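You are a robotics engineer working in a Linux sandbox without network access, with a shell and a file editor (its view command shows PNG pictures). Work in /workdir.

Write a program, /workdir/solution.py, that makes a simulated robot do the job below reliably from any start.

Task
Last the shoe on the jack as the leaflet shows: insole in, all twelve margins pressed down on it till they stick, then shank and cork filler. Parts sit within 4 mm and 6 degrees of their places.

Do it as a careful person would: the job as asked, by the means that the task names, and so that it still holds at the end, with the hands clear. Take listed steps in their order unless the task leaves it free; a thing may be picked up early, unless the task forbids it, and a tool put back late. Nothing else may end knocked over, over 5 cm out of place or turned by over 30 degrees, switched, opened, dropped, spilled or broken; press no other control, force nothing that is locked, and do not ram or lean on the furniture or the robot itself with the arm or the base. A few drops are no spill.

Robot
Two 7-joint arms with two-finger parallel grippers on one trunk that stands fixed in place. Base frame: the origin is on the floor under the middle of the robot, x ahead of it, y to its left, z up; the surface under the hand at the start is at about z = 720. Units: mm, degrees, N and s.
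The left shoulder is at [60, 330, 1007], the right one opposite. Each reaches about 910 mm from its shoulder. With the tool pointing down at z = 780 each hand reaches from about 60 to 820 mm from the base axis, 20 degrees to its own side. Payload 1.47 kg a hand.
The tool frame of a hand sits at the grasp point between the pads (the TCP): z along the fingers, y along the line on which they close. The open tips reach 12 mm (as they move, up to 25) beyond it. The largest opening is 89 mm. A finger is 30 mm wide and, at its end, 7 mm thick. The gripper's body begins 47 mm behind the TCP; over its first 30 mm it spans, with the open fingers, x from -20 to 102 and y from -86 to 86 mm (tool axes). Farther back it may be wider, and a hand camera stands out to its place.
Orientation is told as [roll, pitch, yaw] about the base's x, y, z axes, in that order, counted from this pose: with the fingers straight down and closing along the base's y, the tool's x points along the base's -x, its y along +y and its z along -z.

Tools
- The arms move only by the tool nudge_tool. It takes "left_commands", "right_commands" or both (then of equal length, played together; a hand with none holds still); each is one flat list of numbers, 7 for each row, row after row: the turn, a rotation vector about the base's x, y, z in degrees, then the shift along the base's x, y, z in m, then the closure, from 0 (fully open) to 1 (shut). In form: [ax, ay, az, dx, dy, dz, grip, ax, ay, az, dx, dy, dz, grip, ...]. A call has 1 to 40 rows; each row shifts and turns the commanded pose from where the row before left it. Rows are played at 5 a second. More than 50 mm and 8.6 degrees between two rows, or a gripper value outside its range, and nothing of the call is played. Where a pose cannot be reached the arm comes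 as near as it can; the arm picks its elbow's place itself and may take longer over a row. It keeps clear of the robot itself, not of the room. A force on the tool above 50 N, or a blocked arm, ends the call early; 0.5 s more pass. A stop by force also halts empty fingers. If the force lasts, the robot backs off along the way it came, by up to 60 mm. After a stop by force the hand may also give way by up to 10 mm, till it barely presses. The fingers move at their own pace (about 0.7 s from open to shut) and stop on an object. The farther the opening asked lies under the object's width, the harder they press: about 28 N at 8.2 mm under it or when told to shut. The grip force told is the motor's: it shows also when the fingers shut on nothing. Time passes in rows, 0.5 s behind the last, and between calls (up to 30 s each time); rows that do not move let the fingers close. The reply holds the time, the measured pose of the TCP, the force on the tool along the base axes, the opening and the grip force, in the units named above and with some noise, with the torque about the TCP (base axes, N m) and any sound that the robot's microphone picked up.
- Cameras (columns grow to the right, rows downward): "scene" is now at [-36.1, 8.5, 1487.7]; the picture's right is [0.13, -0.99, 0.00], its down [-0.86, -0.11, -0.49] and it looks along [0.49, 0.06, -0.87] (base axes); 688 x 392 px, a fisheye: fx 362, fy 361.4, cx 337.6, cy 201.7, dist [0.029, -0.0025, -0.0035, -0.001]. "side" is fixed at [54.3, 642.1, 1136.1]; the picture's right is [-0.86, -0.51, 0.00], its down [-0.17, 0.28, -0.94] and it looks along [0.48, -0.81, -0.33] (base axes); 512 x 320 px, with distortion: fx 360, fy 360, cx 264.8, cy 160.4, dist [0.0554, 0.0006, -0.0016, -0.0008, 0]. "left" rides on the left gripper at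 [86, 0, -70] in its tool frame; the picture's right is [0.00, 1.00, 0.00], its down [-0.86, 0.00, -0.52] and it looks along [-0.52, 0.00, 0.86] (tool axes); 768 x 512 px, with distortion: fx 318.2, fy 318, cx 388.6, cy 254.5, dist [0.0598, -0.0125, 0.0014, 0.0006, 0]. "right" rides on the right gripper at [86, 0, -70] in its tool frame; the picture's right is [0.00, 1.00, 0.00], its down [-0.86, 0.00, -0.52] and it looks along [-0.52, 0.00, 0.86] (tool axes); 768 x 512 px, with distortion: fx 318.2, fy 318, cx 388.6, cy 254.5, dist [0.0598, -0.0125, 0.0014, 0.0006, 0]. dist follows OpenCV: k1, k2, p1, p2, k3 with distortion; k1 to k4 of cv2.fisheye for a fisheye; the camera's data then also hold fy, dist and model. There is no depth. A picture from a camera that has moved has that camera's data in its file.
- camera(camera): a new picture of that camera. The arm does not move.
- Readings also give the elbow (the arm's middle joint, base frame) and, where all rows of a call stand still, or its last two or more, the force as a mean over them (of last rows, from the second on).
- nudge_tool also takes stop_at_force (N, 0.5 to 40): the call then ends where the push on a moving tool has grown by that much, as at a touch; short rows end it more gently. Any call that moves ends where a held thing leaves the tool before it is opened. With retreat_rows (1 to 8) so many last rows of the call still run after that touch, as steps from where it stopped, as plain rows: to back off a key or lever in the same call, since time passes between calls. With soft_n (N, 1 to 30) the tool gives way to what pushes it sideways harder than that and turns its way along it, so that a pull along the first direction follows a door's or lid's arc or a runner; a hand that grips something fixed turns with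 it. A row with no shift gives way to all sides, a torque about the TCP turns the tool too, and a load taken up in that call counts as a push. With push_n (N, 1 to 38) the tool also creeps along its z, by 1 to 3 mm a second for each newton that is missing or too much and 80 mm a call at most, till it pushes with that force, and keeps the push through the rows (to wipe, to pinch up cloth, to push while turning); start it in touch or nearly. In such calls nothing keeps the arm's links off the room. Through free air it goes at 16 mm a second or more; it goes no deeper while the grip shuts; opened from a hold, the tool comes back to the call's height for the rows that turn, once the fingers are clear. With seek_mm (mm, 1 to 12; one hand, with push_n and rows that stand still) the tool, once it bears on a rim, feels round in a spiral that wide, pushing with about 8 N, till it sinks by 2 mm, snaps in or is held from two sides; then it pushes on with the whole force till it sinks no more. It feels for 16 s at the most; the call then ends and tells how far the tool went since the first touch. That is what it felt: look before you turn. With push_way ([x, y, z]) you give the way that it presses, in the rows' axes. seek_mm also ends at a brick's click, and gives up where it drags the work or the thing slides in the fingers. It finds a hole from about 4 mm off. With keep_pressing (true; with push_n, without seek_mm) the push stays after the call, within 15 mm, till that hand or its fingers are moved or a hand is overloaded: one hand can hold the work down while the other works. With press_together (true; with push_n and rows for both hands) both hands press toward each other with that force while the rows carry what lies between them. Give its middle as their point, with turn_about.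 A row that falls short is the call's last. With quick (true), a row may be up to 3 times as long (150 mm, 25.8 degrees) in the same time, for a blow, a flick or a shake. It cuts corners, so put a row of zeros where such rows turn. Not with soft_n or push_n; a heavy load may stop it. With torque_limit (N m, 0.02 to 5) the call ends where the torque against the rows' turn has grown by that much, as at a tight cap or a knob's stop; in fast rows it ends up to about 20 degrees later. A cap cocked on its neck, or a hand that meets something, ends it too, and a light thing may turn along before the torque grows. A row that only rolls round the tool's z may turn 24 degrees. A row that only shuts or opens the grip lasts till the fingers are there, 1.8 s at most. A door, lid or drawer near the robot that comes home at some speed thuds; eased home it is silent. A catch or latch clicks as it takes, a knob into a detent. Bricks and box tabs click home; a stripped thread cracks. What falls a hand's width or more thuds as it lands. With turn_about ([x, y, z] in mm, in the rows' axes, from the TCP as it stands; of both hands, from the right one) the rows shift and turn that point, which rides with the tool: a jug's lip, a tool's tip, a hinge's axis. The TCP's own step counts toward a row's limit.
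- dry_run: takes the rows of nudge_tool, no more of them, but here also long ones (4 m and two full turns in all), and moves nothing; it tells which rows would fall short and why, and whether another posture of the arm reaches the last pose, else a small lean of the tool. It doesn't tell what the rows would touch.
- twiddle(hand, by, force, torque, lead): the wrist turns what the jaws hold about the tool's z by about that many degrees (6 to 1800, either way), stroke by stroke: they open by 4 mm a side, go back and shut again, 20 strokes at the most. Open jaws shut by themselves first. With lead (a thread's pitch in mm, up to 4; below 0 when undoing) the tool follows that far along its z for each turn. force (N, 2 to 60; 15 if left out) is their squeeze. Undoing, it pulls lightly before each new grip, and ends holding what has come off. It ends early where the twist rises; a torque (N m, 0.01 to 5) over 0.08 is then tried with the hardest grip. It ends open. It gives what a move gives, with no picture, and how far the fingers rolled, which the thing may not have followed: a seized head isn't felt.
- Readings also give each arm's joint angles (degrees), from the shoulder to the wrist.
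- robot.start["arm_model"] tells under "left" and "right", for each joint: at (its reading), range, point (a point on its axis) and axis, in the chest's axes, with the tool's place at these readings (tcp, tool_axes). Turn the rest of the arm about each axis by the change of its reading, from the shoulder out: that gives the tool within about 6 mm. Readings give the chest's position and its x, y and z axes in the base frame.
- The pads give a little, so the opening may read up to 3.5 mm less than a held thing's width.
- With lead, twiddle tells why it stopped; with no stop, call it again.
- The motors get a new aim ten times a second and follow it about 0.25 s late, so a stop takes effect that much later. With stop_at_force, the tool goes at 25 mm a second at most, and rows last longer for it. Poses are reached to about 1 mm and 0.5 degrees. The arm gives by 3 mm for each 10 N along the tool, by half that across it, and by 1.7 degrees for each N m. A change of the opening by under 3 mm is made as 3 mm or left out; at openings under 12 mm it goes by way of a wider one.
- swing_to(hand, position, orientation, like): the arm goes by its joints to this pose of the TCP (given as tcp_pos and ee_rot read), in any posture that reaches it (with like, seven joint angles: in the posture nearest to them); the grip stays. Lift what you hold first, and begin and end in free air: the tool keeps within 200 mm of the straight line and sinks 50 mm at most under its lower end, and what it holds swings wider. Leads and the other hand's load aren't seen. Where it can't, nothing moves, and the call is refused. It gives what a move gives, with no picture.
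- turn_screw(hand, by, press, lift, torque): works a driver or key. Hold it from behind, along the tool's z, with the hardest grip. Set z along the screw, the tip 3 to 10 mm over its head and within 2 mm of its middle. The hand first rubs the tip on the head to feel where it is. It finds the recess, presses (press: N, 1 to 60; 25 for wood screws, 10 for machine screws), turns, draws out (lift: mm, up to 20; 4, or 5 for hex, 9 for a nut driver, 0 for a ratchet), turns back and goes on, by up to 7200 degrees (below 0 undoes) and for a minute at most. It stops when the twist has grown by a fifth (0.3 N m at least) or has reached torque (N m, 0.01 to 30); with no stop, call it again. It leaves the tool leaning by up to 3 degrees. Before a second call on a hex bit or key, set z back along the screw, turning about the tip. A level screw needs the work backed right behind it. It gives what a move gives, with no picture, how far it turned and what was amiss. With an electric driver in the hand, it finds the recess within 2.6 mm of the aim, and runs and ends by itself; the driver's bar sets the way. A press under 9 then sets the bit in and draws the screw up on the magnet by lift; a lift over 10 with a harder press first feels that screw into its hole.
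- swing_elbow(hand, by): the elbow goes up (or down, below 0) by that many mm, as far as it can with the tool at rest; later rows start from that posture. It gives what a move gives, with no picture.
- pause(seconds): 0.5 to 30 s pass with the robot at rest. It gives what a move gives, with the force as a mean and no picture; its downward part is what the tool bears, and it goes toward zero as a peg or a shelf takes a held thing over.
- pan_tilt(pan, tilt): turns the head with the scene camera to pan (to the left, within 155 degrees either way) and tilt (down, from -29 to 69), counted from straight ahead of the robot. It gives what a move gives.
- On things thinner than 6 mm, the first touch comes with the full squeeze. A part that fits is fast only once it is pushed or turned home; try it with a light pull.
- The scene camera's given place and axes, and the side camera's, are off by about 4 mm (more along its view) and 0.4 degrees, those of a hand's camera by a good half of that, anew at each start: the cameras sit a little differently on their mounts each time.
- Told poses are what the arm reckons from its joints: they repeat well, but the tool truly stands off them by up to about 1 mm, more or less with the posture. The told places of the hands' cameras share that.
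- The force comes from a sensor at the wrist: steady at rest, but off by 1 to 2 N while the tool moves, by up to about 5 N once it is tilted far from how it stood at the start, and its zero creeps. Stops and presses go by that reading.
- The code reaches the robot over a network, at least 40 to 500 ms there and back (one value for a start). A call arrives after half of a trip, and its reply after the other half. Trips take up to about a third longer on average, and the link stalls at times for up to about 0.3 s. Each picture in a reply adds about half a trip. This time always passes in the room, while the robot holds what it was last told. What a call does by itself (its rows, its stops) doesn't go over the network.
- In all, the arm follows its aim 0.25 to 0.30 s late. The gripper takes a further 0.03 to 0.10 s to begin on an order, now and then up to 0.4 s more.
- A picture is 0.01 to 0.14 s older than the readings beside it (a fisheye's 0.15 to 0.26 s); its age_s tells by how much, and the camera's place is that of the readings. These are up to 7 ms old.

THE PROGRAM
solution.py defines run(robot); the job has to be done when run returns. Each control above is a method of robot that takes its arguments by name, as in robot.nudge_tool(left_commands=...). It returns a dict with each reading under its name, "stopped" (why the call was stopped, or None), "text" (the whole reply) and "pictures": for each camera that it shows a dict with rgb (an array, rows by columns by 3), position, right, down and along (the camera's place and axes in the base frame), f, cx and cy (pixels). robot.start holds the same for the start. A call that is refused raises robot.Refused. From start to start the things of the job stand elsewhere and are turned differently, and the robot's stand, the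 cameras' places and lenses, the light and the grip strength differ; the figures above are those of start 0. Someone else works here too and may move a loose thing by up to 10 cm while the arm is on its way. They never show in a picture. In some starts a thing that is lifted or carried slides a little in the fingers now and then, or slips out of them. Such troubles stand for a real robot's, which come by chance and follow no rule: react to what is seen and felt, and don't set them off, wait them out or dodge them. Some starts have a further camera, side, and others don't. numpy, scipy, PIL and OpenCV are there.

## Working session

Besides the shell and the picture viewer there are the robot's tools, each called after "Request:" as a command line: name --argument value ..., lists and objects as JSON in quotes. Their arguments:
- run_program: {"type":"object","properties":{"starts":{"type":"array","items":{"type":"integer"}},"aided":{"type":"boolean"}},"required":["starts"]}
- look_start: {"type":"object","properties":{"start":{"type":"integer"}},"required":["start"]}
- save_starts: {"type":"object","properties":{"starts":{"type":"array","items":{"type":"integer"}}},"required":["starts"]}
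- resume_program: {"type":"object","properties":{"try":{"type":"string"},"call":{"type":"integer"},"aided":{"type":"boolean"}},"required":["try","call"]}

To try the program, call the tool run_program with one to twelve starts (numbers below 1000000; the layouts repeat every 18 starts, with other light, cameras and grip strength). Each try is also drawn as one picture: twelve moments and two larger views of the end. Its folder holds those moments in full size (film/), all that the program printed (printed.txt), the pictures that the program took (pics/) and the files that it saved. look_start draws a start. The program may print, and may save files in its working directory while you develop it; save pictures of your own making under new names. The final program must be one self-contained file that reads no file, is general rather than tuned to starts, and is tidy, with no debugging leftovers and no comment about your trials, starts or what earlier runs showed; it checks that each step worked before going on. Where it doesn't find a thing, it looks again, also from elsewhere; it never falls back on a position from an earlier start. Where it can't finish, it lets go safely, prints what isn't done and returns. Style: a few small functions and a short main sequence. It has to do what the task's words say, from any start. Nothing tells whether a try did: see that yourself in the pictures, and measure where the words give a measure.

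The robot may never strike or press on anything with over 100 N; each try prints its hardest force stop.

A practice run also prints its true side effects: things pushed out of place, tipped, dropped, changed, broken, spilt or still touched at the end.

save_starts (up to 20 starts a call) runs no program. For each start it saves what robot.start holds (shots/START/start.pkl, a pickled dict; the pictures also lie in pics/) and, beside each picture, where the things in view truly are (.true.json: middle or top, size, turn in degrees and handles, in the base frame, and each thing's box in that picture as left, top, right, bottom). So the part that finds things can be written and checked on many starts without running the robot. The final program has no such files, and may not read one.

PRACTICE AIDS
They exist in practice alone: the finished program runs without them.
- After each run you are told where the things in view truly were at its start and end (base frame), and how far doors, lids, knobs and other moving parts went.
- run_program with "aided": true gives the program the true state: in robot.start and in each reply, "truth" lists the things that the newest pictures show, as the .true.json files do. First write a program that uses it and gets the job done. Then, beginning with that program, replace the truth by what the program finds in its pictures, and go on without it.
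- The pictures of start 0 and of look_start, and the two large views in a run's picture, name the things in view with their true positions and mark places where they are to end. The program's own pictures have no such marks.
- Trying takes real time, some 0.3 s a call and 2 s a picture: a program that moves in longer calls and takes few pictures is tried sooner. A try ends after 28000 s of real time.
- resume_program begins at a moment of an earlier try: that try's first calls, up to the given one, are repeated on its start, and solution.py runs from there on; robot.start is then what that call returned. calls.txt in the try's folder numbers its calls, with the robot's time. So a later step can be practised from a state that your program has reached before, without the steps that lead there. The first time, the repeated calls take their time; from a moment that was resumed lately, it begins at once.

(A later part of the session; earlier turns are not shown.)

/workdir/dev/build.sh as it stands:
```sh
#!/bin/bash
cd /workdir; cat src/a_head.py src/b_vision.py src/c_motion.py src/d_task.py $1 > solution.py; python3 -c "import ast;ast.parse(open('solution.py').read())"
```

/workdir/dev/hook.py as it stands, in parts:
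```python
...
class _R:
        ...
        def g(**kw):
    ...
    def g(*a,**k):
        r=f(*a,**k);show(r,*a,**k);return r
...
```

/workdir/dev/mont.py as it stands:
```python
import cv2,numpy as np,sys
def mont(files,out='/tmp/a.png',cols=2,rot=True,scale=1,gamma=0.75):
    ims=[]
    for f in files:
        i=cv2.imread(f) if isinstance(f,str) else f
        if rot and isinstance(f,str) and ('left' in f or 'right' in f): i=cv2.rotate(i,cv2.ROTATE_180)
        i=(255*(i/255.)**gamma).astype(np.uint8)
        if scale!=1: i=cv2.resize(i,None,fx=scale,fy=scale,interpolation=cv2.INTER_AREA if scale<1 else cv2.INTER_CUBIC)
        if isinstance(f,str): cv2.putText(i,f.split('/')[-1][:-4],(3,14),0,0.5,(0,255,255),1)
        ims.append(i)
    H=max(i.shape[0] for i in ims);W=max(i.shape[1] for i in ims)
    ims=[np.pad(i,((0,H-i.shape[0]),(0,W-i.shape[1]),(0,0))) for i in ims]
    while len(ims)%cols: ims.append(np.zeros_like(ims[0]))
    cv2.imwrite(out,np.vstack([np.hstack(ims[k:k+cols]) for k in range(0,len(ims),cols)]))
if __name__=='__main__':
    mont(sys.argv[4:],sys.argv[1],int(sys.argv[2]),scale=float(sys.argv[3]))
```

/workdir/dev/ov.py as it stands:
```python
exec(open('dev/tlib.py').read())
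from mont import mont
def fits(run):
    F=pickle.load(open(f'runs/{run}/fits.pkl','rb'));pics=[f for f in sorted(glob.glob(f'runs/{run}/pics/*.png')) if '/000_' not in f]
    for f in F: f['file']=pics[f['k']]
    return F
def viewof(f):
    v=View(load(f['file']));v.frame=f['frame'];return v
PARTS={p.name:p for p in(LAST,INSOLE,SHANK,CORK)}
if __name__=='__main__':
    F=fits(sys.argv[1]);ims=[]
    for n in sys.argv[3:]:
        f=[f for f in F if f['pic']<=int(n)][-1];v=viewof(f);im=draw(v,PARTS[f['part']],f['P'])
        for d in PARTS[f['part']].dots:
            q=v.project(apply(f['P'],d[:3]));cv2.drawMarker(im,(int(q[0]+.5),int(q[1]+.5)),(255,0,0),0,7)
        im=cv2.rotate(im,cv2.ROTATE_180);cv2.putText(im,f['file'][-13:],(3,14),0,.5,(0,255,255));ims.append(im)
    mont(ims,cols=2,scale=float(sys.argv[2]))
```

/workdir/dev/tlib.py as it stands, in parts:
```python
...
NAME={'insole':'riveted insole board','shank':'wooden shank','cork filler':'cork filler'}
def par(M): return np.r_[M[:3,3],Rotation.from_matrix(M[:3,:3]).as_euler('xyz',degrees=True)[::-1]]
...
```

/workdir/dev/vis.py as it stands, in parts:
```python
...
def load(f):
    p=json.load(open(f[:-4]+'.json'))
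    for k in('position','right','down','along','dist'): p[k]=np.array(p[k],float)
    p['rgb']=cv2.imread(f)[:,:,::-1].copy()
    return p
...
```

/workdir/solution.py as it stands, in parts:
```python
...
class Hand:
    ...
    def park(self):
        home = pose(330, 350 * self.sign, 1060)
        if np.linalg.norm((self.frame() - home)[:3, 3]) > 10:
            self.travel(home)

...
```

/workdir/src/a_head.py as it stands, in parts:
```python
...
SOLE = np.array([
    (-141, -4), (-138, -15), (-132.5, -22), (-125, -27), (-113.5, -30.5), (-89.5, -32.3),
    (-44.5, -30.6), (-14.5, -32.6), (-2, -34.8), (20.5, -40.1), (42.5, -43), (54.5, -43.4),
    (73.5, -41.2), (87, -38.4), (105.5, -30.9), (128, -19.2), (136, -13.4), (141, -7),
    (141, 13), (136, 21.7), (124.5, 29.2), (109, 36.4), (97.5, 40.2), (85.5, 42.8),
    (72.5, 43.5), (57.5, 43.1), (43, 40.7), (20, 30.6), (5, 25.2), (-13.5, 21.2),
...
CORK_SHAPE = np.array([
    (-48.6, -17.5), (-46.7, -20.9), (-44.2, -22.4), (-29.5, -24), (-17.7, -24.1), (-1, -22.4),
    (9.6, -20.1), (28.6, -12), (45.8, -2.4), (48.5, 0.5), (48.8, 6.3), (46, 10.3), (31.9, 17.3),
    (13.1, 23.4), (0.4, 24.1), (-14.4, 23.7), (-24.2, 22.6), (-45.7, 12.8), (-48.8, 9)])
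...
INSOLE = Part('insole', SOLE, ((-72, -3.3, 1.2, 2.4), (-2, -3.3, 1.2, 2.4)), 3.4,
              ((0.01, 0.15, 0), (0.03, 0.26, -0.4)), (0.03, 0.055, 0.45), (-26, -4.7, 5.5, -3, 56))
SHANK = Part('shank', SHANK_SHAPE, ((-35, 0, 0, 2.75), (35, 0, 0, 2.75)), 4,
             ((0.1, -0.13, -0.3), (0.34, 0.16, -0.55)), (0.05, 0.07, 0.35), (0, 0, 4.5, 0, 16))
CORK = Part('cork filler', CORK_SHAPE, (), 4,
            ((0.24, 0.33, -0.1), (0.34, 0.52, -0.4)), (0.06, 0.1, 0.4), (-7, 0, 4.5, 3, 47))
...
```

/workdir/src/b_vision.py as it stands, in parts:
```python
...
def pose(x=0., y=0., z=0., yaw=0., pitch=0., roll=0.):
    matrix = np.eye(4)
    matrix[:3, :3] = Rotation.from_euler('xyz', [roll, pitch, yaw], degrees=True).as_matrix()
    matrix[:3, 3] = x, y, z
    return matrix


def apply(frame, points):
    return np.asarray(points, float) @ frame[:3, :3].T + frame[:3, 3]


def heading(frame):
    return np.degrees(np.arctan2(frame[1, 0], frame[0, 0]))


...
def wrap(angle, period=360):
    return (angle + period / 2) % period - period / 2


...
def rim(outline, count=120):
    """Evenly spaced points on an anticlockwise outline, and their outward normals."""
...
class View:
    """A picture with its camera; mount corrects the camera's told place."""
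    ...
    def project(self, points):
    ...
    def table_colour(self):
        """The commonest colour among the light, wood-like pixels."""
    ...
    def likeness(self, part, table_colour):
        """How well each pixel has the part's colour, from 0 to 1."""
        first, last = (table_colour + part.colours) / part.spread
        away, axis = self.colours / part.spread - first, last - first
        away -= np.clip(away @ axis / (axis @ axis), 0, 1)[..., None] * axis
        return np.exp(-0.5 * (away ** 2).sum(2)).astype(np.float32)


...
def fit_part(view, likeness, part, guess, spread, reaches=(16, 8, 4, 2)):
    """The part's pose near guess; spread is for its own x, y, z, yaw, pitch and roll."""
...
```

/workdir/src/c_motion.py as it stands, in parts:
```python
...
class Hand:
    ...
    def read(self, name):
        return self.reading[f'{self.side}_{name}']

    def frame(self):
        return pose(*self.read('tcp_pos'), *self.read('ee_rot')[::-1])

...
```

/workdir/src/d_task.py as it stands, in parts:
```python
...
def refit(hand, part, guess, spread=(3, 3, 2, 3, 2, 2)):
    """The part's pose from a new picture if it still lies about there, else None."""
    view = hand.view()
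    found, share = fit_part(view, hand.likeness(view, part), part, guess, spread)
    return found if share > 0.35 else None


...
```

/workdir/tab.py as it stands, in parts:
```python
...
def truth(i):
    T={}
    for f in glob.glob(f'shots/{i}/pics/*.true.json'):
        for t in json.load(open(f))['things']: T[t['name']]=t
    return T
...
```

View /workdir/runs/019_start7/film.png

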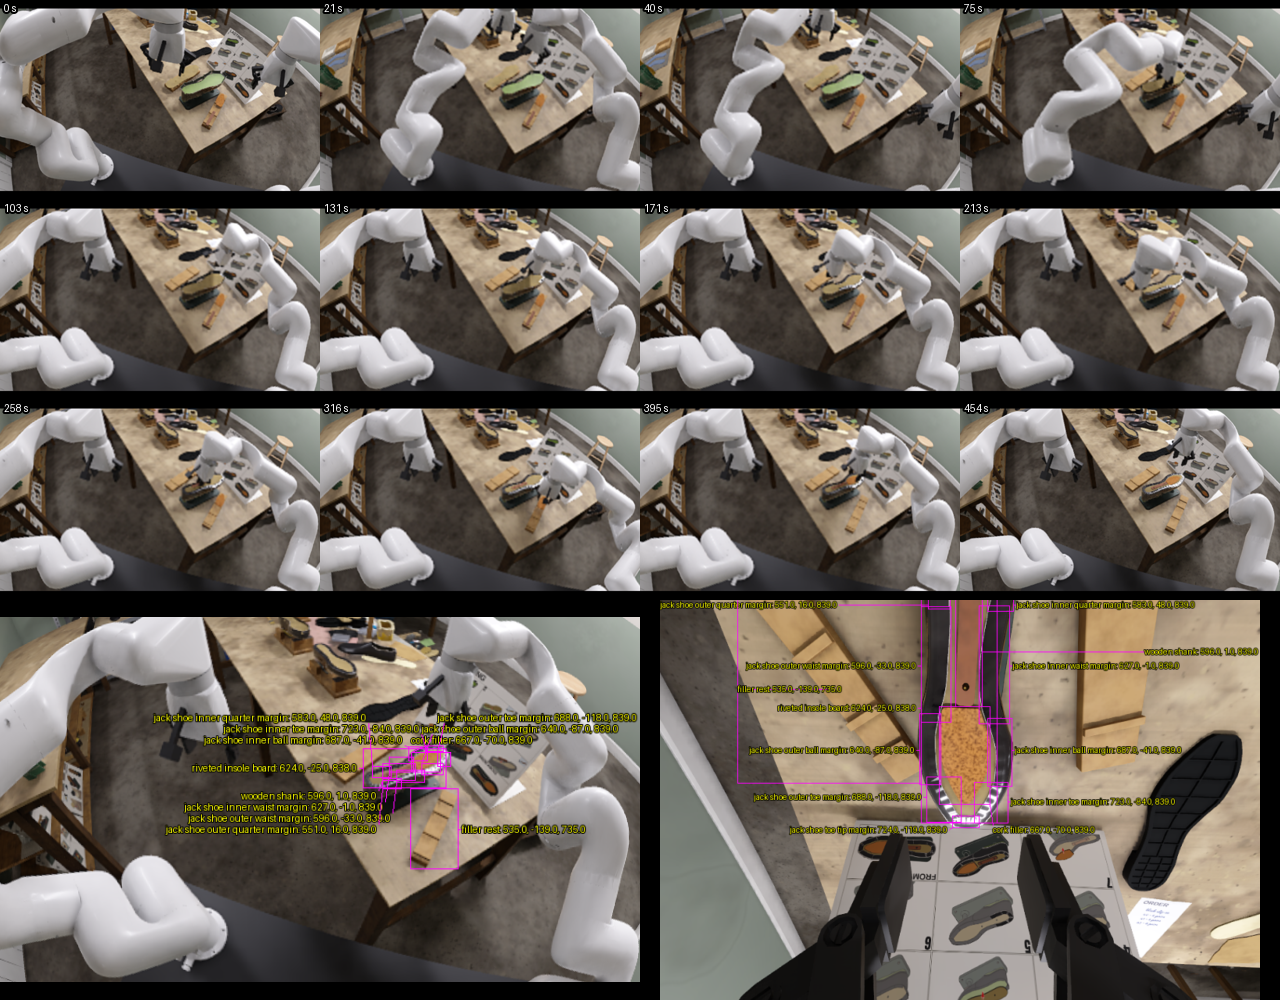

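```bash
cd /workdir; cat dev/tlib.py; cat tab.py | head -30
python3 - <<'E'
exec(open('dev/ov.py').read().split("if __name__")[0])
import json
N={'insole':'riveted insole board','shank':'wooden shank','cork filler':'cork filler'}
for run in sorted(glob.glob('runs/01[5-9]_*')):
    run=run[5:]
    if not os.path.exists(f'runs/{run}/fits.pkl'): continue
    s=int(run.split('start')[1]); F=pickle.load(open(f'runs/{run}/fits.pkl','rb'))
    T0={}
    for f in glob.glob(f'shots/{s}/**/*.true.json',recursive=True):
        d=json.load(open(f)); d=d if isinstance(d,list) else d.get('things',d)
        for t in d: T0[t['name']]=t
    o=[]
    for p,n in N.items():
        fs=[f for f in F if f['part']==p and n in f['truth']]
        if fs and n in T0: o.append((p[:4],np.round(np.array(fs[0]['truth'][n]['centre'])-T0[n]['centre']).tolist()))
    print(run,o)
E
```

```text
import sys,time,pickle,glob,json;sys.path.insert(0,'dev');sys.path.insert(0,'.')
from vis import load;from tab import truth,shoe
exec(open('src/a_head.py').read()+open('src/b_vision.py').read())
np.set_printoptions(precision=2,suppress=True,linewidth=170)
NAME={'insole':'riveted insole board','shank':'wooden shank','cork filler':'cork filler'}
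def par(M): return np.r_[M[:3,3],Rotation.from_matrix(M[:3,:3]).as_euler('xyz',degrees=True)[::-1]]
def handpose(r,h): return pose(*r[h+'_tcp_pos'],*r[h+'_ee_rot'][::-1])
def draw(v,part,P,im=None):
    im=np.ascontiguousarray(v.picture['rgb'][:,:,::-1]) if im is None else im
    for q in v.project(apply(P,rim(part.outline)[0])): cv2.circle(im,(int(q[0]*16),int(q[1]*16)),12,(0,0,255),-1,cv2.LINE_AA,4)
    return im
import json,glob,numpy as np,pickle
def truth(i):
    T={}
    for f in glob.glob(f'shots/{i}/pics/*.true.json'):
        for t in json.load(open(f))['things']: T[t['name']]=t
    return T
if __name__=='__main__':
  for i in range(12,18):
    T=truth(i)
    s=pickle.load(open(f'shots/{i}/start.pkl','rb'))
    h=np.array(T['jack shoe heel back margin']['pivot']);ax=T['jack shoe heel back margin']['axis']
    print(i,'heel',h,ax,*[(n[:6],T[n]['centre'],T[n]['yaw']) for n in ['riveted insole board','wooden shank','cork filler'] if n in T],len(T), list(s['pictures']))
  print(truth(2)['filler rest'],truth(2)['wooden shank'],truth(2)['cork filler'])
  for k,v in truth(7).items(): print(k,v)
PIV={'heel back':(0,0),'inner heel corner':(16,28),'outer heel corner':(16,-27),'inner quarter':(59,31),'outer quarter':(59,-33),'inner waist':(123,29),'outer waist':(123,-36),'inner ball':(193,44),'outer ball':(194,-45),'inner toe':(254,36),'outer toe':(254,-30),'toe tip':(285,3)}
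def shoe(T):
    A=[];B=[]
    for n,p in PIV.items():
        t=T.get(f'jack shoe {n} margin')
        if t: A.append(complex(p[0]-142.5,p[1]));B.append(complex(*t['pivot'][:2]))
    A=np.array(A);B=np.array(B);r=((B-B.mean())*np.conj(A-A.mean())).sum();r/=abs(r)
    c=B.mean()-r*A.mean();return np.array([c.real,c.imag]),np.degrees(np.angle(r))Traceback (most recent call last):
  File "<stdin>", line 6, in <module>
NameError: name 'os' is not defined. Did you forget to import 'os'?
```

```bash
cd /workdir; sed -i '1s/^import sys,/import os,sys,/' dev/tlib.py; python3 - <<'E'
exec(open('dev/ov.py').read().split("if __name__")[0])
N=NAME
for run in sorted(glob.glob('runs/01[5-9]_*')):
    run=run[5:]
    if not os.path.exists(f'runs/{run}/fits.pkl'): continue
    s=int(run.split('start')[1]); F=pickle.load(open(f'runs/{run}/fits.pkl','rb'))
    T0=truth(s)
    o=[]
    for p,n in N.items():
        fs=[f for f in F if f['part']==p and n in f['truth']]
        if fs and n in T0: o.append((p[:4],np.round(np.array(fs[0]['truth'][n]['centre'])-T0[n]['centre']).tolist()))
    print(run,o)
print(truth(7)['cork filler'],truth(7)['riveted insole board'],truth(7)['wooden shank'],truth(7).keys())
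E
for s in 4 5 9 12; do grep -h 'fit cork\|picked cork\|put cork' runs/019_start$s/log.txt | head -9 | cut -c1-150; done
```

```text
015_start0 [('inso', [0.0, 0.0, 0.0]), ('shan', [0.0, 0.0, 0.0])]
016_start18 [('inso', [0.0, 0.0, 0.0]), ('shan', [0.0, 0.0, 0.0]), ('cork', [0.0, 0.0, 0.0])]
019_start12 [('inso', [0.0, 0.0, 0.0]), ('shan', [0.0, 0.0, 0.0]), ('cork', [0.0, 0.0, 0.0])]
019_start13 [('inso', [0.0, 0.0, 0.0])]
019_start4 [('inso', [0.0, 0.0, 0.0]), ('shan', [0.0, 0.0, 0.0]), ('cork', [0.0, 0.0, 0.0])]
019_start5 [('inso', [0.0, 0.0, 0.0]), ('shan', [0.0, 0.0, 0.0]), ('cork', [1.0, -28.0, 0.0])]
019_start7 [('inso', [0.0, 0.0, 0.0]), ('shan', [0.0, 0.0, 0.0]), ('cork', [0.0, 0.0, 0.0])]
019_start9 [('inso', [0.0, 0.0, 0.0]), ('shan', [0.0, 0.0, 0.0]), ('cork', [1.0, -5.0, 0.0])]
{'name': 'cork filler', 'centre': [616.0, -143.0, 752.0], 'size': [98.0, 48.0, 4.0], 'yaw': -16.0, 'tilt': 0, 'foot_top_z': [750.0, 754.0], 'box': [214, 263, 245, 311]} {'name': 'riveted insole board', 'centre': [731.0, 107.0, 754.0], 'size': [282.0, 87.0, 8.0], 'yaw': -30.0, 'tilt': 0, 'foot_top_z': [750.0, 757.0], 'box': [339, 281, 427, 382]} {'name': 'wooden shank', 'centre': [475.0, -101.0, 752.0], 'size': [100.0, 16.0, 4.0], 'yaw': -16.0, 'tilt': 0, 'foot_top_z': [750.0, 754.0], 'box': [226, 179, 241, 242]} dict_keys(['riveted insole board', 'wooden shank', 'cork filler', 'jack shoe heel back margin', 'jack shoe outer heel corner margin', 'jack shoe inner heel corner margin', 'jack shoe outer ball margin', 'jack shoe outer waist margin', 'jack shoe outer quarter margin', 'jack shoe inner quarter margin', 'jack shoe outer toe margin', 'filler rest', 'jack shoe toe tip margin', 'jack shoe inner waist margin', 'jack shoe inner ball margin', 'jack shoe inner toe margin'])
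150 fit cork filler [ 664.2 -126.8  751.5  -21.4   -0.3    0.7] share 1.00 err [-2.5  1.4 -2.5 -0.4] tilt 0
154 fit cork filler [ 666.5 -128.1  753.4  -21.3    1.2    1.1] share 0.91 err [ 0.1  1.  -0.6 -0.3] tilt 0
158 fit cork filler [ 666.1 -128.8  774.3  -21.6    0.7    1.3] share 0.72 err [-0.3  1.1 -0.7 -0.6] tilt 1
158 picked cork filler w 47.3 [  6.9  -1.2 -17.3  -3.3   0.7   1.2]
160 fit cork filler [632.3  25.2 906.7  -0.3  -1.    1.2] share 0.93 err [-0.7  1.2 -1.3 -0.3] tilt 1
162 fit cork filler [634.9  25.6 854.5   0.1   1.   -0.6] share 0.90 err [ 0.9  1.6 -0.5  0.1] tilt 2
165 put cork filler True place [632.8  25.5 841.4  -0.1   0.    0. ]
172 fit cork filler [631.2  24.3 840.7  -0.2  -0.4   1.8] share 0.97 err [-1.8  1.3 -0.3 -0.2] tilt 0
147 fit cork filler [454.2 -90.5 751.8 -30.7  -2.1  -0.9] share 1.00 err [ 0.8  1.  -2.2 -0.7] tilt 0
151 fit cork filler [453.9 -90.6 754.5 -30.2   0.1   1.1] share 0.97 err [ 0.5  0.8  0.5 -0.2] tilt 0
155 fit cork filler [454.  -90.6 774.1 -30.2  -0.3  -0.5] share 0.87 err [ 0.7  0.8  0.1 -0.2] tilt 1
155 picked cork filler w 47.3 [  7.2  -0.6 -18.7  -3.   -0.2  -0.2]
157 fit cork filler [534.   73.2 906.2  -1.4  -0.2   0.8] share 0.89 err [ 0.   1.3  0.2 -0.4] tilt 1
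159 fit cork filler [538.   75.2 853.   -0.2   1.4  -0.4] share 0.82 err [ 2.   1.2  0.  -0.2] tilt 1
162 put cork filler True place [534.8  74.1 841.4  -0.7  -0.    0. ]
169 fit cork filler [533.4  73.9 841.5  -1.   -0.3   1.7] share 0.97 err [-0.6  0.9  0.5 -1. ] tilt 0
150 fit cork filler [ 636.5 -164.6  750.1  -33.4   -1.9   -0.9] share 1.00 err [ 0.2  0.6 -3.9 -1.4] tilt 0
154 fit cork filler [ 635.9 -164.4  752.7  -33.     0.2    1.1] share 0.96 err [-0.4  0.4 -1.3 -1. ] tilt 0
158 fit cork filler [ 637.1 -166.   773.3  -33.5    1.1   -0.5] share 0.75 err [ 0.9  0.6 -0.7 -0.5] tilt 1
158 picked cork filler w 47.2 [  9.3   0.1 -18.5  -3.4   1.2  -0.5]
160 fit cork filler [634.3  24.4 905.9  -0.3  -1.4   2.1] share 0.86 err [ 0.3  0.4 -2.1 -0.3] tilt 2
162 fit cork filler [636.9  23.2 854.2  -0.7   0.8  -0.1] share 0.88 err [ 1.9  1.2 -1.8 -0.7] tilt 1
165 put cork filler True place [634.6  24.  841.4  -0.6   0.    0. ]
172 fit cork filler [631.9  24.3 841.2  -0.7  -0.9   2.4] share 0.98 err [-1.1  0.3  0.2 -0.7] tilt 0
174 fit cork filler [674.6  37.4 766.7 152.    4.3  -0.5] share 0.53 err [ 41.6  13.4 -74.3 152. ] tilt 0
146 fit cork filler [ 498.  -174.6  754.4  -21.9    1.9    1.3] share 0.97 err [ 1.1 -0.2  0.4  0.1] tilt 0
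155 fit cork filler [ 490.8 -180.5  755.1  -18.9    1.9    0.7] share 1.00 err [ 0.9 -0.2  1.1  0.1] tilt 0
159 fit cork filler [ 491.4 -180.2  754.   -19.7    1.     1.6] share 0.96 err [ 1.3  0.3 -0.  -0.7] tilt 0
163 fit cork filler [ 493.  -179.7  774.5  -20.1    1.    -0.1] share 0.82 err [ 1.8  0.9 -0.5 -0.1] tilt 1
163 picked cork filler w 47.2 [  9.    0.1 -18.2  -3.1   0.9  -0.2]
165 fit cork filler [ 606.3 -148.3  906.8  -45.8   -1.3    1.4] share 0.93 err [ 0.4  1.4 -0.2 -0.8] tilt 1
167 fit cork filler [ 607.1 -149.8  853.1  -45.7   -0.3   -0.7] share 0.92 err [ 0.7  0.9 -0.9 -0.7] tilt 2
170 put cork filler True place [ 607.1 -149.7  841.4  -45.8   -0.    -0. ]
177 fit cork filler [ 605.4 -150.5  842.3  -45.8   -0.5   -0.2] share 0.97 err [-0.1  0.7 -0.7 -0.8] tilt 4
```

```bash
cd /workdir; python3 - <<'E'
exec(open('dev/ov.py').read().split("if __name__")[0])
ims=[]
for run,ns in (('019_start7',(165,171,173,183)),('019_start9',(154,160,162,172))):
    F=fits(run)
    for n in ns:
        f=[f for f in F if f['pic']<=n][-1];v=viewof(f)
        q=v.project(apply(f['P'],rim(CORK.outline)[0]));c=q.mean(0).astype(int);h=int(max(np.ptp(q,axis=0))/2+15)
        im=np.ascontiguousarray(v.picture['rgb'][:,:,::-1]);im=cv2.copyMakeBorder(im,300,300,300,300,0)
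        x0,y0=c-h;S=400/(2*h)
        im=cv2.resize(im[y0+300:y0+300+2*h,x0+300:x0+300+2*h],(400,400),interpolation=cv2.INTER_CUBIC)
        for p in (q-[x0,y0]+.5)*S-.5: cv2.circle(im,(int(p[0]*16),int(p[1]*16)),14,(255,0,0),-1,cv2.LINE_AA,4)
        ims.append(cv2.rotate(im,cv2.ROTATE_180))
cv2.imwrite('/tmp/a.png',np.vstack([np.hstack(ims[:4]),np.hstack(ims[4:])]))
E
```

```text
(no output)
```

View /tmp/a.png

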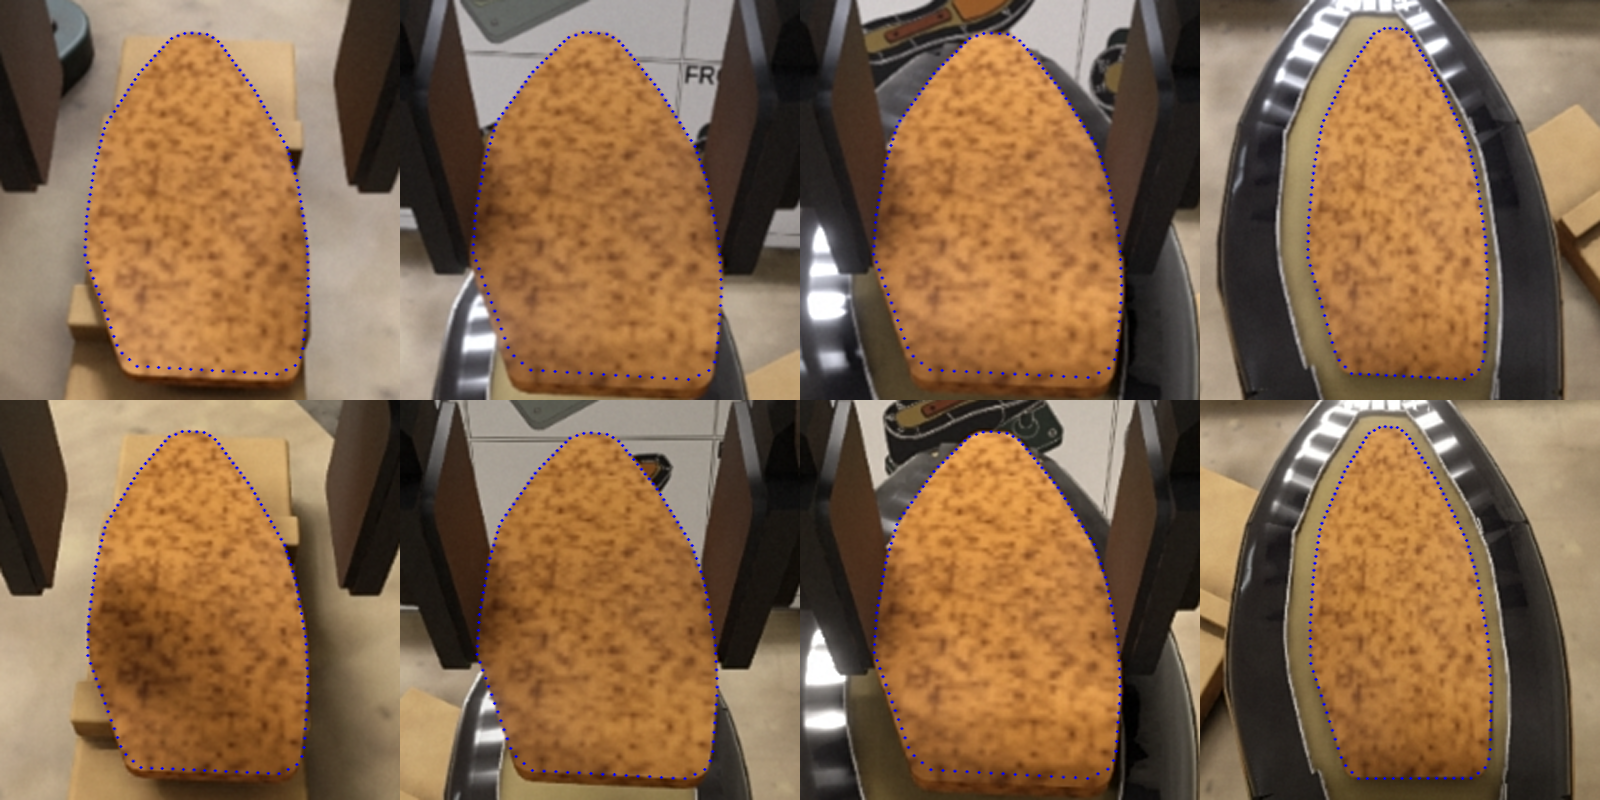

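```bash
cd /workdir; cat > dev/refit.py <<'E'
exec(open('dev/ov.py').read().split("if __name__")[0])
def cases(part,pat='runs/01[5-9]_*'):
    C=[]
    for run in sorted(glob.glob(pat)):
        if not os.path.exists(run+'/fits.pkl') or run[5:8] in('017','018'): continue
        F=fits(run[5:]);tc={}
        for f in F:
            t=f['truth'].get(NAME.get(part))
            if f['part']!=part or f['rivets'] or not t or f['share']<.6: continue
            T=pose(*t['centre'][:2],t['centre'][2]+(-.3 if part=='insole' else 2),t['yaw'])
            if part=='shank' and abs(wrap(heading(T)-heading(f['P'])))>90: T=T@pose(yaw=180)
            if np.linalg.norm((T-f['P'])[:3,3])>9: continue
            v=viewof(f);side='left' if 'left' in f['file'] else 'right'
            f0=[g for g in F if g['part']=='last' and side in g['file']][0]
            if side not in tc: tc[side]=View(load(os.path.dirname(f0['file'])+'/'+sorted(x for x in os.listdir(os.path.dirname(f0['file'])) if x.endswith(side+'.png') and not x.startswith('000'))[0])).table_colour()
            d=v.frame[2,3]-T[2,3];z=T[2,3]
            kind='far' if d>250 else 'hover' if z<760 else 'lift' if z<800 else 'seated' if z<845 else 'low' if z<880 else 'high'
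            C.append((kind,v,tc[side],f,T,run[5:]))
    return C
def stats(C,part,**k):
    R={}
    for kind,v,tc,f,T,run in C:
        P,s=fit_part(v,v.likeness(part,tc),part,f['guess'],*f['args'])
        R.setdefault(kind,[]).append(np.r_[par(np.linalg.inv(T)@P),s])
    for kind in('far','hover','lift','high','low','seated'):
        if kind in R: r=np.array(R[kind]);print('  %-6s'%kind,len(r),r.mean(0),r.std(0)[:6].round(1))
    return R
E
python3 - <<'E'
exec(open('dev/refit.py').read())
C=cases('cork filler')
for th in (4,3,2,1):
    print(th);stats(C,CORK._replace(thickness=th))
C=cases('shank')
for th in (4,3,2):
    print('shank',th);stats(C,SHANK._replace(thickness=th))
C=cases('insole')
for th in (3.4,2):
    print('insole',th);stats(C,INSOLE._replace(thickness=th))
E
```

```text
4
  far    14 [ 0.    0.07 -1.82 -0.6   0.44  0.1   1.  ] [0.8 0.8 1.7 0.5 1.4 0.9]
  hover  6 [ 0.77  0.4  -0.48 -0.52  0.78  1.16  0.95] [0.7 0.4 0.6 0.3 0.5 0.2]
  lift   6 [ 1.26  0.63 -0.44 -0.33  0.8  -0.03  0.82] [1.  0.4 0.3 0.2 0.5 0.6]
  high   6 [ 0.54  0.75 -0.9  -0.37 -0.94  1.45  0.89] [1.2 0.5 0.7 0.3 0.5 0.5]
  low    6 [ 1.71  1.02 -0.8  -0.46  0.74 -0.71  0.87] [0.7 0.4 0.6 0.3 0.8 0.5]
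  seated 25 [-0.    0.45 -0.52 -0.5   0.48  0.86  0.97] [0.7 0.3 0.5 0.3 0.7 0.8]
3
  far    14 [-0.19  0.03 -1.46 -0.57  0.3   0.26  1.  ] [0.8 0.7 1.6 0.5 1.3 0.7]
  hover  6 [ 0.48  0.4  -0.46 -0.51  0.47  1.05  0.95] [0.7 0.4 0.6 0.3 0.4 0.3]
  lift   6 [ 0.86  0.62 -0.38 -0.35  0.53 -0.01  0.82] [0.9 0.4 0.2 0.2 0.6 0.7]
  high   6 [ 0.44  0.77 -0.91 -0.34 -1.07  1.2   0.91] [1.2 0.5 0.8 0.3 0.6 0.5]
  low    6 [ 1.2   1.08 -0.63 -0.5   0.49 -1.08  0.89] [0.6 0.4 0.6 0.3 0.8 0.5]
  seated 25 [-0.18  0.44 -0.52 -0.5   0.25  0.86  0.97] [0.6 0.3 0.5 0.3 0.5 0.8]
2
  far    14 [-0.34  0.   -1.23 -0.57  0.21  0.47  1.  ] [0.8 0.6 1.6 0.5 1.1 0.5]
  hover  6 [ 0.29  0.39 -0.4  -0.52  0.34  1.02  0.95] [0.7 0.4 0.6 0.3 0.3 0.2]
  lift   6 [ 0.46  0.56 -0.34 -0.33  0.28  0.2   0.83] [0.9 0.4 0.2 0.2 0.6 0.7]
  high   6 [ 0.03  0.74 -0.84 -0.35 -1.34  1.21  0.92] [1.1 0.5 0.7 0.3 0.5 0.5]
  low    6 [ 0.82  1.05 -0.6  -0.46  0.17 -1.09  0.9 ] [0.6 0.4 0.6 0.3 0.8 0.5]
  seated 25 [-0.34  0.42 -0.51 -0.5   0.04  0.9   0.97] [0.6 0.3 0.5 0.3 0.4 0.8]
1
  far    14 [-0.52 -0.02 -0.92 -0.55  0.08  0.61  1.  ] [0.8 0.5 1.5 0.5 1.  0.4]
  hover  6 [ 0.02  0.37 -0.39 -0.54  0.03  1.02  0.96] [0.7 0.4 0.6 0.3 0.3 0.2]
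  lift   6 [ 0.2   0.49 -0.37 -0.36  0.03  0.51  0.84] [0.8 0.4 0.2 0.2 0.6 0.5]
  high   6 [-0.36  0.7  -0.8  -0.34 -1.6   1.36  0.91] [1.1 0.5 0.7 0.3 0.5 0.3]
  low    6 [ 0.41  0.97 -0.54 -0.5  -0.06 -0.74  0.9 ] [0.6 0.4 0.6 0.3 0.8 0.6]
  seated 25 [-0.48  0.41 -0.52 -0.5  -0.18  0.97  0.97] [0.5 0.3 0.5 0.3 0.3 0.7]Traceback (most recent call last):
  File "<stdin>", line 5, in <module>
  File "<string>", line 14, in cases
IndexError: list index out of range
```

```bash
cd /workdir; python3 - <<'E'
s=open('dev/refit.py').read()
s=s.replace("            f0=[g for g in F if g['part']=='last' and side in g['file']][0]\n","            f0=f\n")
open('dev/refit.py','w').write(s)
E
python3 - <<'E'
exec(open('dev/refit.py').read())
C=cases('shank')
for th in (4,2):
    print('shank',th);stats(C,SHANK._replace(thickness=th))
C=cases('insole')
for th in (3.4,1.7):
    print('insole',th);stats(C,INSOLE._replace(thickness=th))
E
```

```text
shank 4
  far    15 [ 0.32  0.12 -2.53 -0.19  0.31 -0.65  0.98] [1.1 0.9 1.4 0.5 1.4 1.9]
  hover  7 [ 0.04  0.43 -0.12 -0.06  0.02 -0.4   0.96] [0.9 0.5 0.4 0.3 0.2 0.3]
  lift   4 [ 0.51  0.27 -0.17 -0.2  -0.32 -0.86  0.79] [0.9 0.5 1.1 0.2 0.4 0.3]
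  high   6 [-0.1   0.57 -0.21 -0.03  0.1  -0.34  0.75] [0.9 0.5 0.5 0.3 0.5 0.7]
  low    6 [-0.07  0.76  0.01  0.08  0.08 -0.13  0.8 ] [0.7 0.5 0.4 0.2 0.3 0.6]
  seated 11 [-0.29  0.61  0.18  0.15  0.28 -0.28  0.92] [0.4 0.4 0.4 0.3 0.2 0.4]
shank 2
  far    15 [ 0.25  0.21 -0.93 -0.02  0.28  0.41  0.98] [0.9 0.6 1.  0.4 0.7 1.5]
  hover  7 [-0.15  0.43  0.05 -0.06  0.03 -0.59  0.96] [1.  0.5 0.4 0.3 0.2 0.3]
  lift   4 [ 0.24  0.26  0.06 -0.21 -0.28 -0.86  0.76] [0.7 0.5 1.  0.2 0.4 0.4]
  high   6 [-0.22  0.56 -0.18 -0.04  0.03 -0.26  0.77] [0.7 0.5 0.5 0.3 0.5 0.7]
  low    6 [-0.25  0.77  0.16  0.08  0.11 -0.48  0.79] [0.6 0.5 0.5 0.2 0.3 0.5]
  seated 11 [-0.43  0.62  0.33  0.15  0.34 -0.53  0.91] [0.4 0.4 0.5 0.3 0.2 0.4]
insole 3.4
  far    18 [-0.53  0.64 -1.01 -0.18 -0.09 -0.07  0.93] [0.6 0.6 1.2 0.2 0.1 0.4]
  hover  7 [-0.42  0.73 -0.82 -0.33 -0.1   0.33  0.85] [0.4 0.9 0.9 0.2 0.2 0.2]
  lift   5 [-0.48  1.17 -0.8  -0.48 -0.03  0.07  0.65] [0.5 0.9 1.2 0.4 0.2 0.2]
  high   5 [-0.35  0.95 -0.54 -0.48 -0.04 -0.06  0.67] [0.6 0.5 1.2 0.2 0.2 0.3]
  low    5 [-0.35  1.04 -0.51 -0.42 -0.13 -0.04  0.66] [0.4 0.7 1.5 0.2 0.  0.2]
  seated 7 [ 0.03  0.4  -3.75 -0.42 -0.74  0.33  0.78] [0.5 0.5 1.4 0.7 0.1 1.1]
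insole 1.7
  far    18 [-0.56  0.68 -1.06 -0.16 -0.14 -0.38  0.93] [0.6 0.7 1.2 0.2 0.1 0.2]
  hover  7 [-0.47  0.78 -0.8  -0.31 -0.11  0.17  0.85] [0.4 0.9 0.9 0.3 0.2 0.1]
  lift   5 [-0.48  1.19 -0.81 -0.47 -0.04  0.01  0.65] [0.5 0.9 1.2 0.4 0.2 0.2]
  high   5 [-0.4   0.97 -0.51 -0.47 -0.03 -0.1   0.67] [0.6 0.5 1.2 0.2 0.2 0.3]
  low    5 [-0.36  1.06 -0.51 -0.41 -0.13 -0.08  0.66] [0.4 0.6 1.5 0.2 0.  0.3]
  seated 7 [ 0.04  0.44 -3.82 -0.39 -0.75  0.14  0.77] [0.6 0.5 1.5 0.7 0.1 0.8]
```

```bash
cd /workdir; python3 - <<'E'
exec(open('dev/refit.py').read())
def rot(o,a): return (o@pose(yaw=a)[:2,:2].T)
S2=rot(SOLE,-.45);print(S2.round(1).tolist(),S2.min(0),S2.max(0));C2=rot(CORK_SHAPE,-.5);print(C2.round(1).tolist(),C2.min(0),C2.max(0))
I=INSOLE._replace(outline=S2,dots=(),thickness=1.7)
for kind,v,tc,f,T,run in cases('insole'):
    if kind in('far','seated'): continue
    L=v.likeness(I,tc);P,s=fit_part(v,L,I,f['P'],(3,3,2,3,2,2));o=[]
    for d in INSOLE.dots:
        Q,s2=fit_part(v,L,I._replace(outline=None,dots=(d,)),P,(2,2,.01,.01,.01,.01),(8,4,3,2));o.append(np.r_[apply(np.linalg.inv(P)@Q,d[:3])[:2],s2].round(1))
    print(run,kind,par(np.linalg.inv(T)@P)[:4].round(1),*o)
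E
grep -h END runs/01[5-9]*/log.txt | cut -c1-100
```

```text
[[-141.0, -2.9], [-138.1, -13.9], [-132.7, -21.0], [-125.2, -26.0], [-113.7, -29.6], [-89.8, -31.6], [-44.7, -30.2], [-14.8, -32.5], [-2.3, -34.8], [20.2, -40.3], [42.2, -43.3], [54.2, -43.8], [73.2, -41.8], [86.7, -39.1], [105.3, -31.7], [127.8, -20.2], [135.9, -14.5], [140.9, -8.1], [141.1, 11.9], [136.2, 20.6], [124.7, 28.2], [109.3, 35.5], [97.8, 39.4], [85.8, 42.1], [72.8, 42.9], [57.8, 42.6], [43.3, 40.4], [20.2, 30.4], [5.2, 25.2], [-13.3, 21.3], [-28.3, 21.8], [-50.3, 24.1], [-73.8, 28.6], [-91.8, 29.7], [-113.3, 29.2], [-122.8, 27.0], [-132.3, 21.4], [-138.2, 13.4], [-141.0, 4.1]] [-141.03  -43.83] [141.1   42.93]
[[-48.8, -17.1], [-46.9, -20.5], [-44.4, -22.0], [-29.7, -23.7], [-17.9, -23.9], [-1.2, -22.4], [9.4, -20.2], [28.5, -12.2], [45.8, -2.8], [48.5, 0.1], [48.9, 5.9], [46.1, 9.9], [32.0, 17.0], [13.3, 23.3], [0.6, 24.1], [-14.2, 23.8], [-24.0, 22.8], [-45.6, 13.2], [-48.7, 9.4]] [-48.75 -23.94] [48.85 24.1 ]
015_start0 hover [ 0.4  0.2 -0.1  0.3] [-71.7  -2.8   0.8] [-2.6 -3.1  1. ]
016_start18 hover [-0.9 -0.4 -1.4 -0.1] [-71.5  -3.    0.8] [-2.3 -3.1  1. ]
016_start18 lift [-1.6 -0.  -1.4  0.3] [-71.5  -2.8   1. ] [-2.2 -3.2  0.9]
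019_start12 hover [-0.7  1.7  0.8  0.4] [-71.5  -2.9   0.8] [-1.8 -2.8  1. ]
019_start12 lift [-1.3  1.5  1.   0.3] [-70.9  -3.4   1. ] [-1.4 -3.2  1. ]
019_start12 high [-2.1  0.8  1.2 -0.2] [-71.2  -3.3   1. ] [-1.6 -3.1  1. ]
019_start12 low [-1.2  0.8  1.4 -0.3] [-71.5  -3.3   0.9] [-1.9 -3.   0.9]
019_start4 hover [-0.6  1.7 -1.7  0.4] [-71.7  -3.1   0.9] [-2.6 -2.8  1. ]
019_start4 lift [-1.   1.8 -1.5  0.1] [-71.3  -3.3   0.8] [-1.8 -2.8  0.9]
019_start4 high [-0.7  0.9 -1.5  0.2] [-72.   -3.1   0.8] [-2.3 -3.   0.8]
019_start4 low [-0.4  1.5 -1.9  0.1] [-72.   -3.3   1. ] [-2.5 -3.   0.9]
019_start5 hover [-0.9  0.5 -0.6  0. ] [-71.4  -3.1   1. ] [-2.1 -3.1  1. ]
019_start5 high [-0.5  1.1  0.2 -0.2] [-71.4  -3.1   0.9] [-1.9 -3.1  0.8]
019_start5 low [-0.6  1.   0.3  0.3] [-71.7  -3.    0.7] [-2.4 -2.9  1. ]
019_start7 hover [-0.4  1.4 -1.9 -0.5] [-71.3  -3.1   0.9] [-1.5 -2.9  0.7]
019_start7 lift [-0.6  2.5 -2.4 -0.5] [-71.9  -3.2   1. ] [-1.7 -3.3  0.7]
019_start7 high [-0.6  1.8 -2.7  0. ] [-71.9  -3.4   0.8] [-1.3 -3.6  0.5]
019_start7 low [-0.1  2.  -2.6 -0.1] [-72.3  -3.2   0.9] [-1.7 -3.3  0.6]
019_start9 hover [-0.7 -0.  -0.5  0.3] [-71.6  -3.2   0.9] [-2.5 -3.1  1. ]
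019_start9 lift [-0.3  0.4  0.4 -0.5] [-71.1  -3.2   0.7] [-1.8 -3.3  0.9]
019_start9 high [ 0.   0.3  0.1 -0. ] [-71.6  -3.3   0.9] [-2.1 -3.   0.9]
019_start9 low [-0.4  0.   0.2 -0. ] [-71.7  -3.2   1. ] [-2.2 -3.   0.9]
END t342 r(0.8,-0.2 z838 y-1 t0) w(-0.4,-1.0 z839 y0 t0) c(-0.6,-3.4 z841 y0 t4) up []
END t115 r(-40.5,89.0 z754 y-3 t0) w(-113.5,-174.0 z752 y-6 t0) c(-77.3,-191.7 z752 y-6 t0) up ['out
END t357 r(-1.4,0.2 z838 y-1 t0) w(-2.4,1.2 z839 y-1 t0) c(-2.2,-1.5 z839 y0 t0) up []
END t350 r(0.6,1.0 z838 y0 t0) w(0.6,1.0 z839 y0 t0) c(-1.2,-1.7 z839 y0 t0) up []
END t453 r(-3.5,-1.1 z838 y-1 t0) w(-4.7,-0.5 z839 y-1 t0) c(-14.0,-2.2 z839 y-1 t0) up []
END t385 r(-0.4,-1.0 z838 y1 t0) w(-0.4,-1.0 z839 y1 t0) c(-2.2,-0.7 z839 y0 t0) up []
```

```bash
cd /workdir; cp solution.py /tmp/keep.py; cat > /tmp/h.py <<'E'

def run(robot):
    r=robot.pause(seconds=0.5);robot.start.update(r)
    h=Hand(robot,'right');h.reading=r
    print(h.frame()[:3,3],h.read('ee_rot'))
    h.park();print({k:v for k,v in h.reading.items() if k not in('pictures','text') and not k.startswith(('left','chest'))});print(h.reading['text'][:500])
E
bash dev/build.sh /tmp/h.py
```

```text
(no output)
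```

Request:
resume_program --try "019_start7" --call 9

```text
start 7: the program ran to its end; ended at 19 s after 2 calls; force stops 0; side effects: none; picture: runs/020_start7/film.png
truly, at the start (base frame, mm): riveted insole board middle [731.0, 107.0, 754.0], turned -30.0 degrees; wooden shank middle [475.0, -101.0, 752.0], turned -16.0 degrees; cork filler middle [616.0, -143.0, 752.0], turned -16.0 degrees; jack shoe heel back margin middle [524.0, 77.0, 847.0], turned to 102.0 degrees (shut 0.0, open 102.0); jack shoe outer heel corner margin middle [515.0, 43.0, 847.0], turned to 102.0 degrees (shut 0.0, open 102.0); jack shoe inner heel corner margin middle [558.0, 86.0, 847.0], turned to 102.0 degrees (shut 0.0, open 102.0); jack shoe outer ball margin middle [629.0, -98.0, 848.0], turned to 102.0 degrees (shut 0.0, open 102.0); jack shoe outer waist margin middle [585.0, -41.0, 847.0], turned to 102.0 degrees (shut 0.0, open 102.0); jack shoe outer quarter margin middle [543.0, 7.0, 846.0], turned to 102.0 degrees (shut 0.0, open 102.0); jack shoe inner quarter margin middle [593.0, 57.0, 847.0], turned to 102.0 degrees (shut 0.0, open 102.0); jack shoe outer toe margin middle [684.0, -130.0, 847.0], turned to 102.0 degrees (shut 0.0, open 102.0); filler rest middle [552.0, -124.0, 735.0], turned -16.0 degrees; jack shoe toe tip margin middle [732.0, -128.0, 846.0], turned to 102.0 degrees (shut 0.0, open 102.0); jack shoe inner waist margin middle [637.0, 10.0, 848.0], turned to 102.0 degrees (shut 0.0, open 102.0); jack shoe inner ball margin middle [696.0, -29.0, 849.0], turned to 102.0 degrees (shut 0.0, open 102.0); jack shoe inner toe margin middle [735.0, -79.0, 847.0], turned to 102.0 degrees (shut 0.0, open 102.0)
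truly, at the end (base frame, mm): riveted insole board middle [731.0, 107.0, 754.0], turned -30.0 degrees; wooden shank middle [475.0, -101.0, 752.0], turned -16.0 degrees; cork filler middle [616.0, -143.0, 752.0], turned -16.0 degrees; jack shoe outer waist margin middle [585.0, -41.0, 847.0], turned to 102.0 degrees (shut 0.0, open 102.0); jack shoe inner waist margin middle [637.0, 10.0, 848.0], turned to 102.0 degrees (shut 0.0, open 102.0); jack shoe outer quarter margin middle [543.0, 7.0, 846.0], turned to 102.0 degrees (shut 0.0, open 102.0); jack shoe outer ball margin middle [629.0, -98.0, 848.0], turned to 102.0 degrees (shut 0.0, open 102.0); jack shoe inner quarter margin middle [593.0, 57.0, 847.0], turned to 102.0 degrees (shut 0.0, open 102.0); jack shoe inner ball margin middle [696.0, -29.0, 849.0], turned to 102.0 degrees (shut 0.0, open 102.0); jack shoe outer heel corner margin middle [515.0, 43.0, 847.0], turned to 102.0 degrees (shut 0.0, open 102.0); jack shoe inner heel corner margin middle [558.0, 86.0, 847.0], turned to 102.0 degrees (shut 0.0, open 102.0); jack shoe heel back margin middle [524.0, 77.0, 847.0], turned to 102.0 degrees (shut 0.0, open 102.0); jack shoe outer toe margin middle [684.0, -130.0, 847.0], turned to 102.0 degrees (shut 0.0, open 102.0); jack shoe inner toe margin middle [735.0, -79.0, 847.0], turned to 102.0 degrees (shut 0.0, open 102.0); jack shoe toe tip margin middle [732.0, -128.0, 846.0], turned to 102.0 degrees (shut 0.0, open 102.0); filler rest middle [552.0, -124.0, 735.0], turned -16.0 degrees
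truly, parts that move: jack shoe heel back margin turns from 0 (shut) to 102 (open) degrees: 102 at the start, 102 to 102 on the way, 102 at the end; jack shoe outer heel corner margin turns from 0 (shut) to 102 (open) degrees: 102 at the start, 102 to 102 on the way, 102 at the end; jack shoe inner heel corner margin turns from 0 (shut) to 102 (open) degrees: 102 at the start, 102 to 102 on the way, 102 at the end; jack shoe outer ball margin turns from 0 (shut) to 102 (open) degrees: 102 at the start, 102 to 102 on the way, 102 at the end; jack shoe outer waist margin turns from 0 (shut) to 102 (open) degrees: 102 at the start, 102 to 102 on the way, 102 at the end; jack shoe outer quarter margin turns from 0 (shut) to 102 (open) degrees: 102 at the start, 102 to 102 on the way, 102 at the end; jack shoe inner quarter margin turns from 0 (shut) to 102 (open) degrees: 102 at the start, 102 to 102 on the way, 102 at the end; jack shoe outer toe margin turns from 0 (shut) to 102 (open) degrees: 102 at the start, 102 to 102 on the way, 102 at the end
[ 609.2  -19.4 1029.9] [0.1, 0.0, -38.0]
{'stopped': None, 't': 18.8, 'right_tcp_pos': [609.8, -20.5, 1034.1], 'right_ee_rot': [0.1, 0.0, -38.0], 'right_wrist_force': [0.2, 0.2, 0.0], 'right_moment': [-0.04, 0.03, 0.0], 'right_gripper_width': 88.9, 'right_finger_force': 0.1, 'right_joint angles': [175.8, -58.2, -94.5, 54.4, -61.2, 104.6, -89.3], 'right_elbow': [313.8, -296.0, 1158.0], 'right hand out of reach, approached as far as the arm can': 'row 1 (row 1: joint 1 at its end (1 is at the shoulder); short by 26.0 mm and 0.0 degrees)', "right joints allow a turn about the tool's z of": [260.0, -80.0], 'head pan, tilt': [18.6, 54.0]}
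t: 18.8
left_tcp_pos: [329.7, 349.8, 1060.1]
left_ee_rot: [-0.1, 0.0, 0.1]
left_wrist_force: [0.0, 0.1, -0.1]
left_moment: [-0.02, -0.01, 0.0]
left_gripper_width: 88.9
left_finger_force: 0.1
left_joint angles: [34.0, -47.2, -24.8, 135.8, -17.8, 88.6, -162.9]
left_elbow: [-79.1, 449.9, 1241.0]
right_tcp_pos: [609.8, -20.5, 1034.1]
right_ee_rot: [0.1, 0.0, -38.0]
right_wrist_force: [0.2, 0.2, 0.0]
right_moment: [-0.04, 0.03, 0.0]
right_gripper_width: 88.9
right_finger_force: 0.1
right_joint angles
```

```bash
cd /workdir
cat > dev/kin.py <<'E'
exec(open('dev/tlib.py').read())
S=pickle.load(open('shots/7/start.pkl','rb'));AM=S['arm_model']
def fk(side,q,upto=7):
    m=AM[side];J=m['joints'] if 'joints' in m else m;M=np.eye(4)
    for j,a in list(zip(J,q))[:upto]:
        R=Rotation.from_rotvec(np.array(j['axis'])/np.linalg.norm(j['axis'])*(a-j['at']),degrees=True).as_matrix();T=np.eye(4);T[:3,:3]=R;T[:3,3]=j['point']-R@j['point'];M=M@T
    return M
E
python3 - <<'E'
exec(open('dev/kin.py').read())
print(AM['right']);print([j['range'] for j in AM['left']['joints']]);print(S['chest position'])
E
```

```text
{'at': [88.16, -37.0, -52.92, 113.3, -28.7, 90.99, -138.92], 'range': [[-175.0, 175.0], [-116.0, 118.0], [-175.0, 175.0], [-3.0, 181.0], [-175.0, 175.0], [-95.0, 178.0], [-175.0, 175.0]], 'point': [[60.0, -330.0, 0.0], [60.0, -330.0, 0.0], [54.3, -506.3, 234.0], [97.0, -482.3, 253.0], [378.9, -286.4, 327.0], [378.9, -286.4, 327.0], [436.2, -236.5, 230.0]], 'axis': [[0.0, 0.0, 1.0], [-0.9995, 0.0322, 0.0], [-0.0194, -0.6015, 0.7986], [-0.5821, 0.6562, 0.4802], [0.7542, 0.6564, 0.0174], [-0.6565, 0.7543, 0.0], [0.0001, 0.0001, -1.0]], 'slides': [False, False, False, False, False, False, False], 'tcp': [436.2, -236.4, 80.2], 'tool_axes': [[-1.0, 0.0008, -0.0001], [0.0008, 1.0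, 0.0001], [0.0001, 0.0001, -1.0]]}Traceback (most recent call last):
  File "<stdin>", line 2, in <module>
KeyError: 'joints'
```

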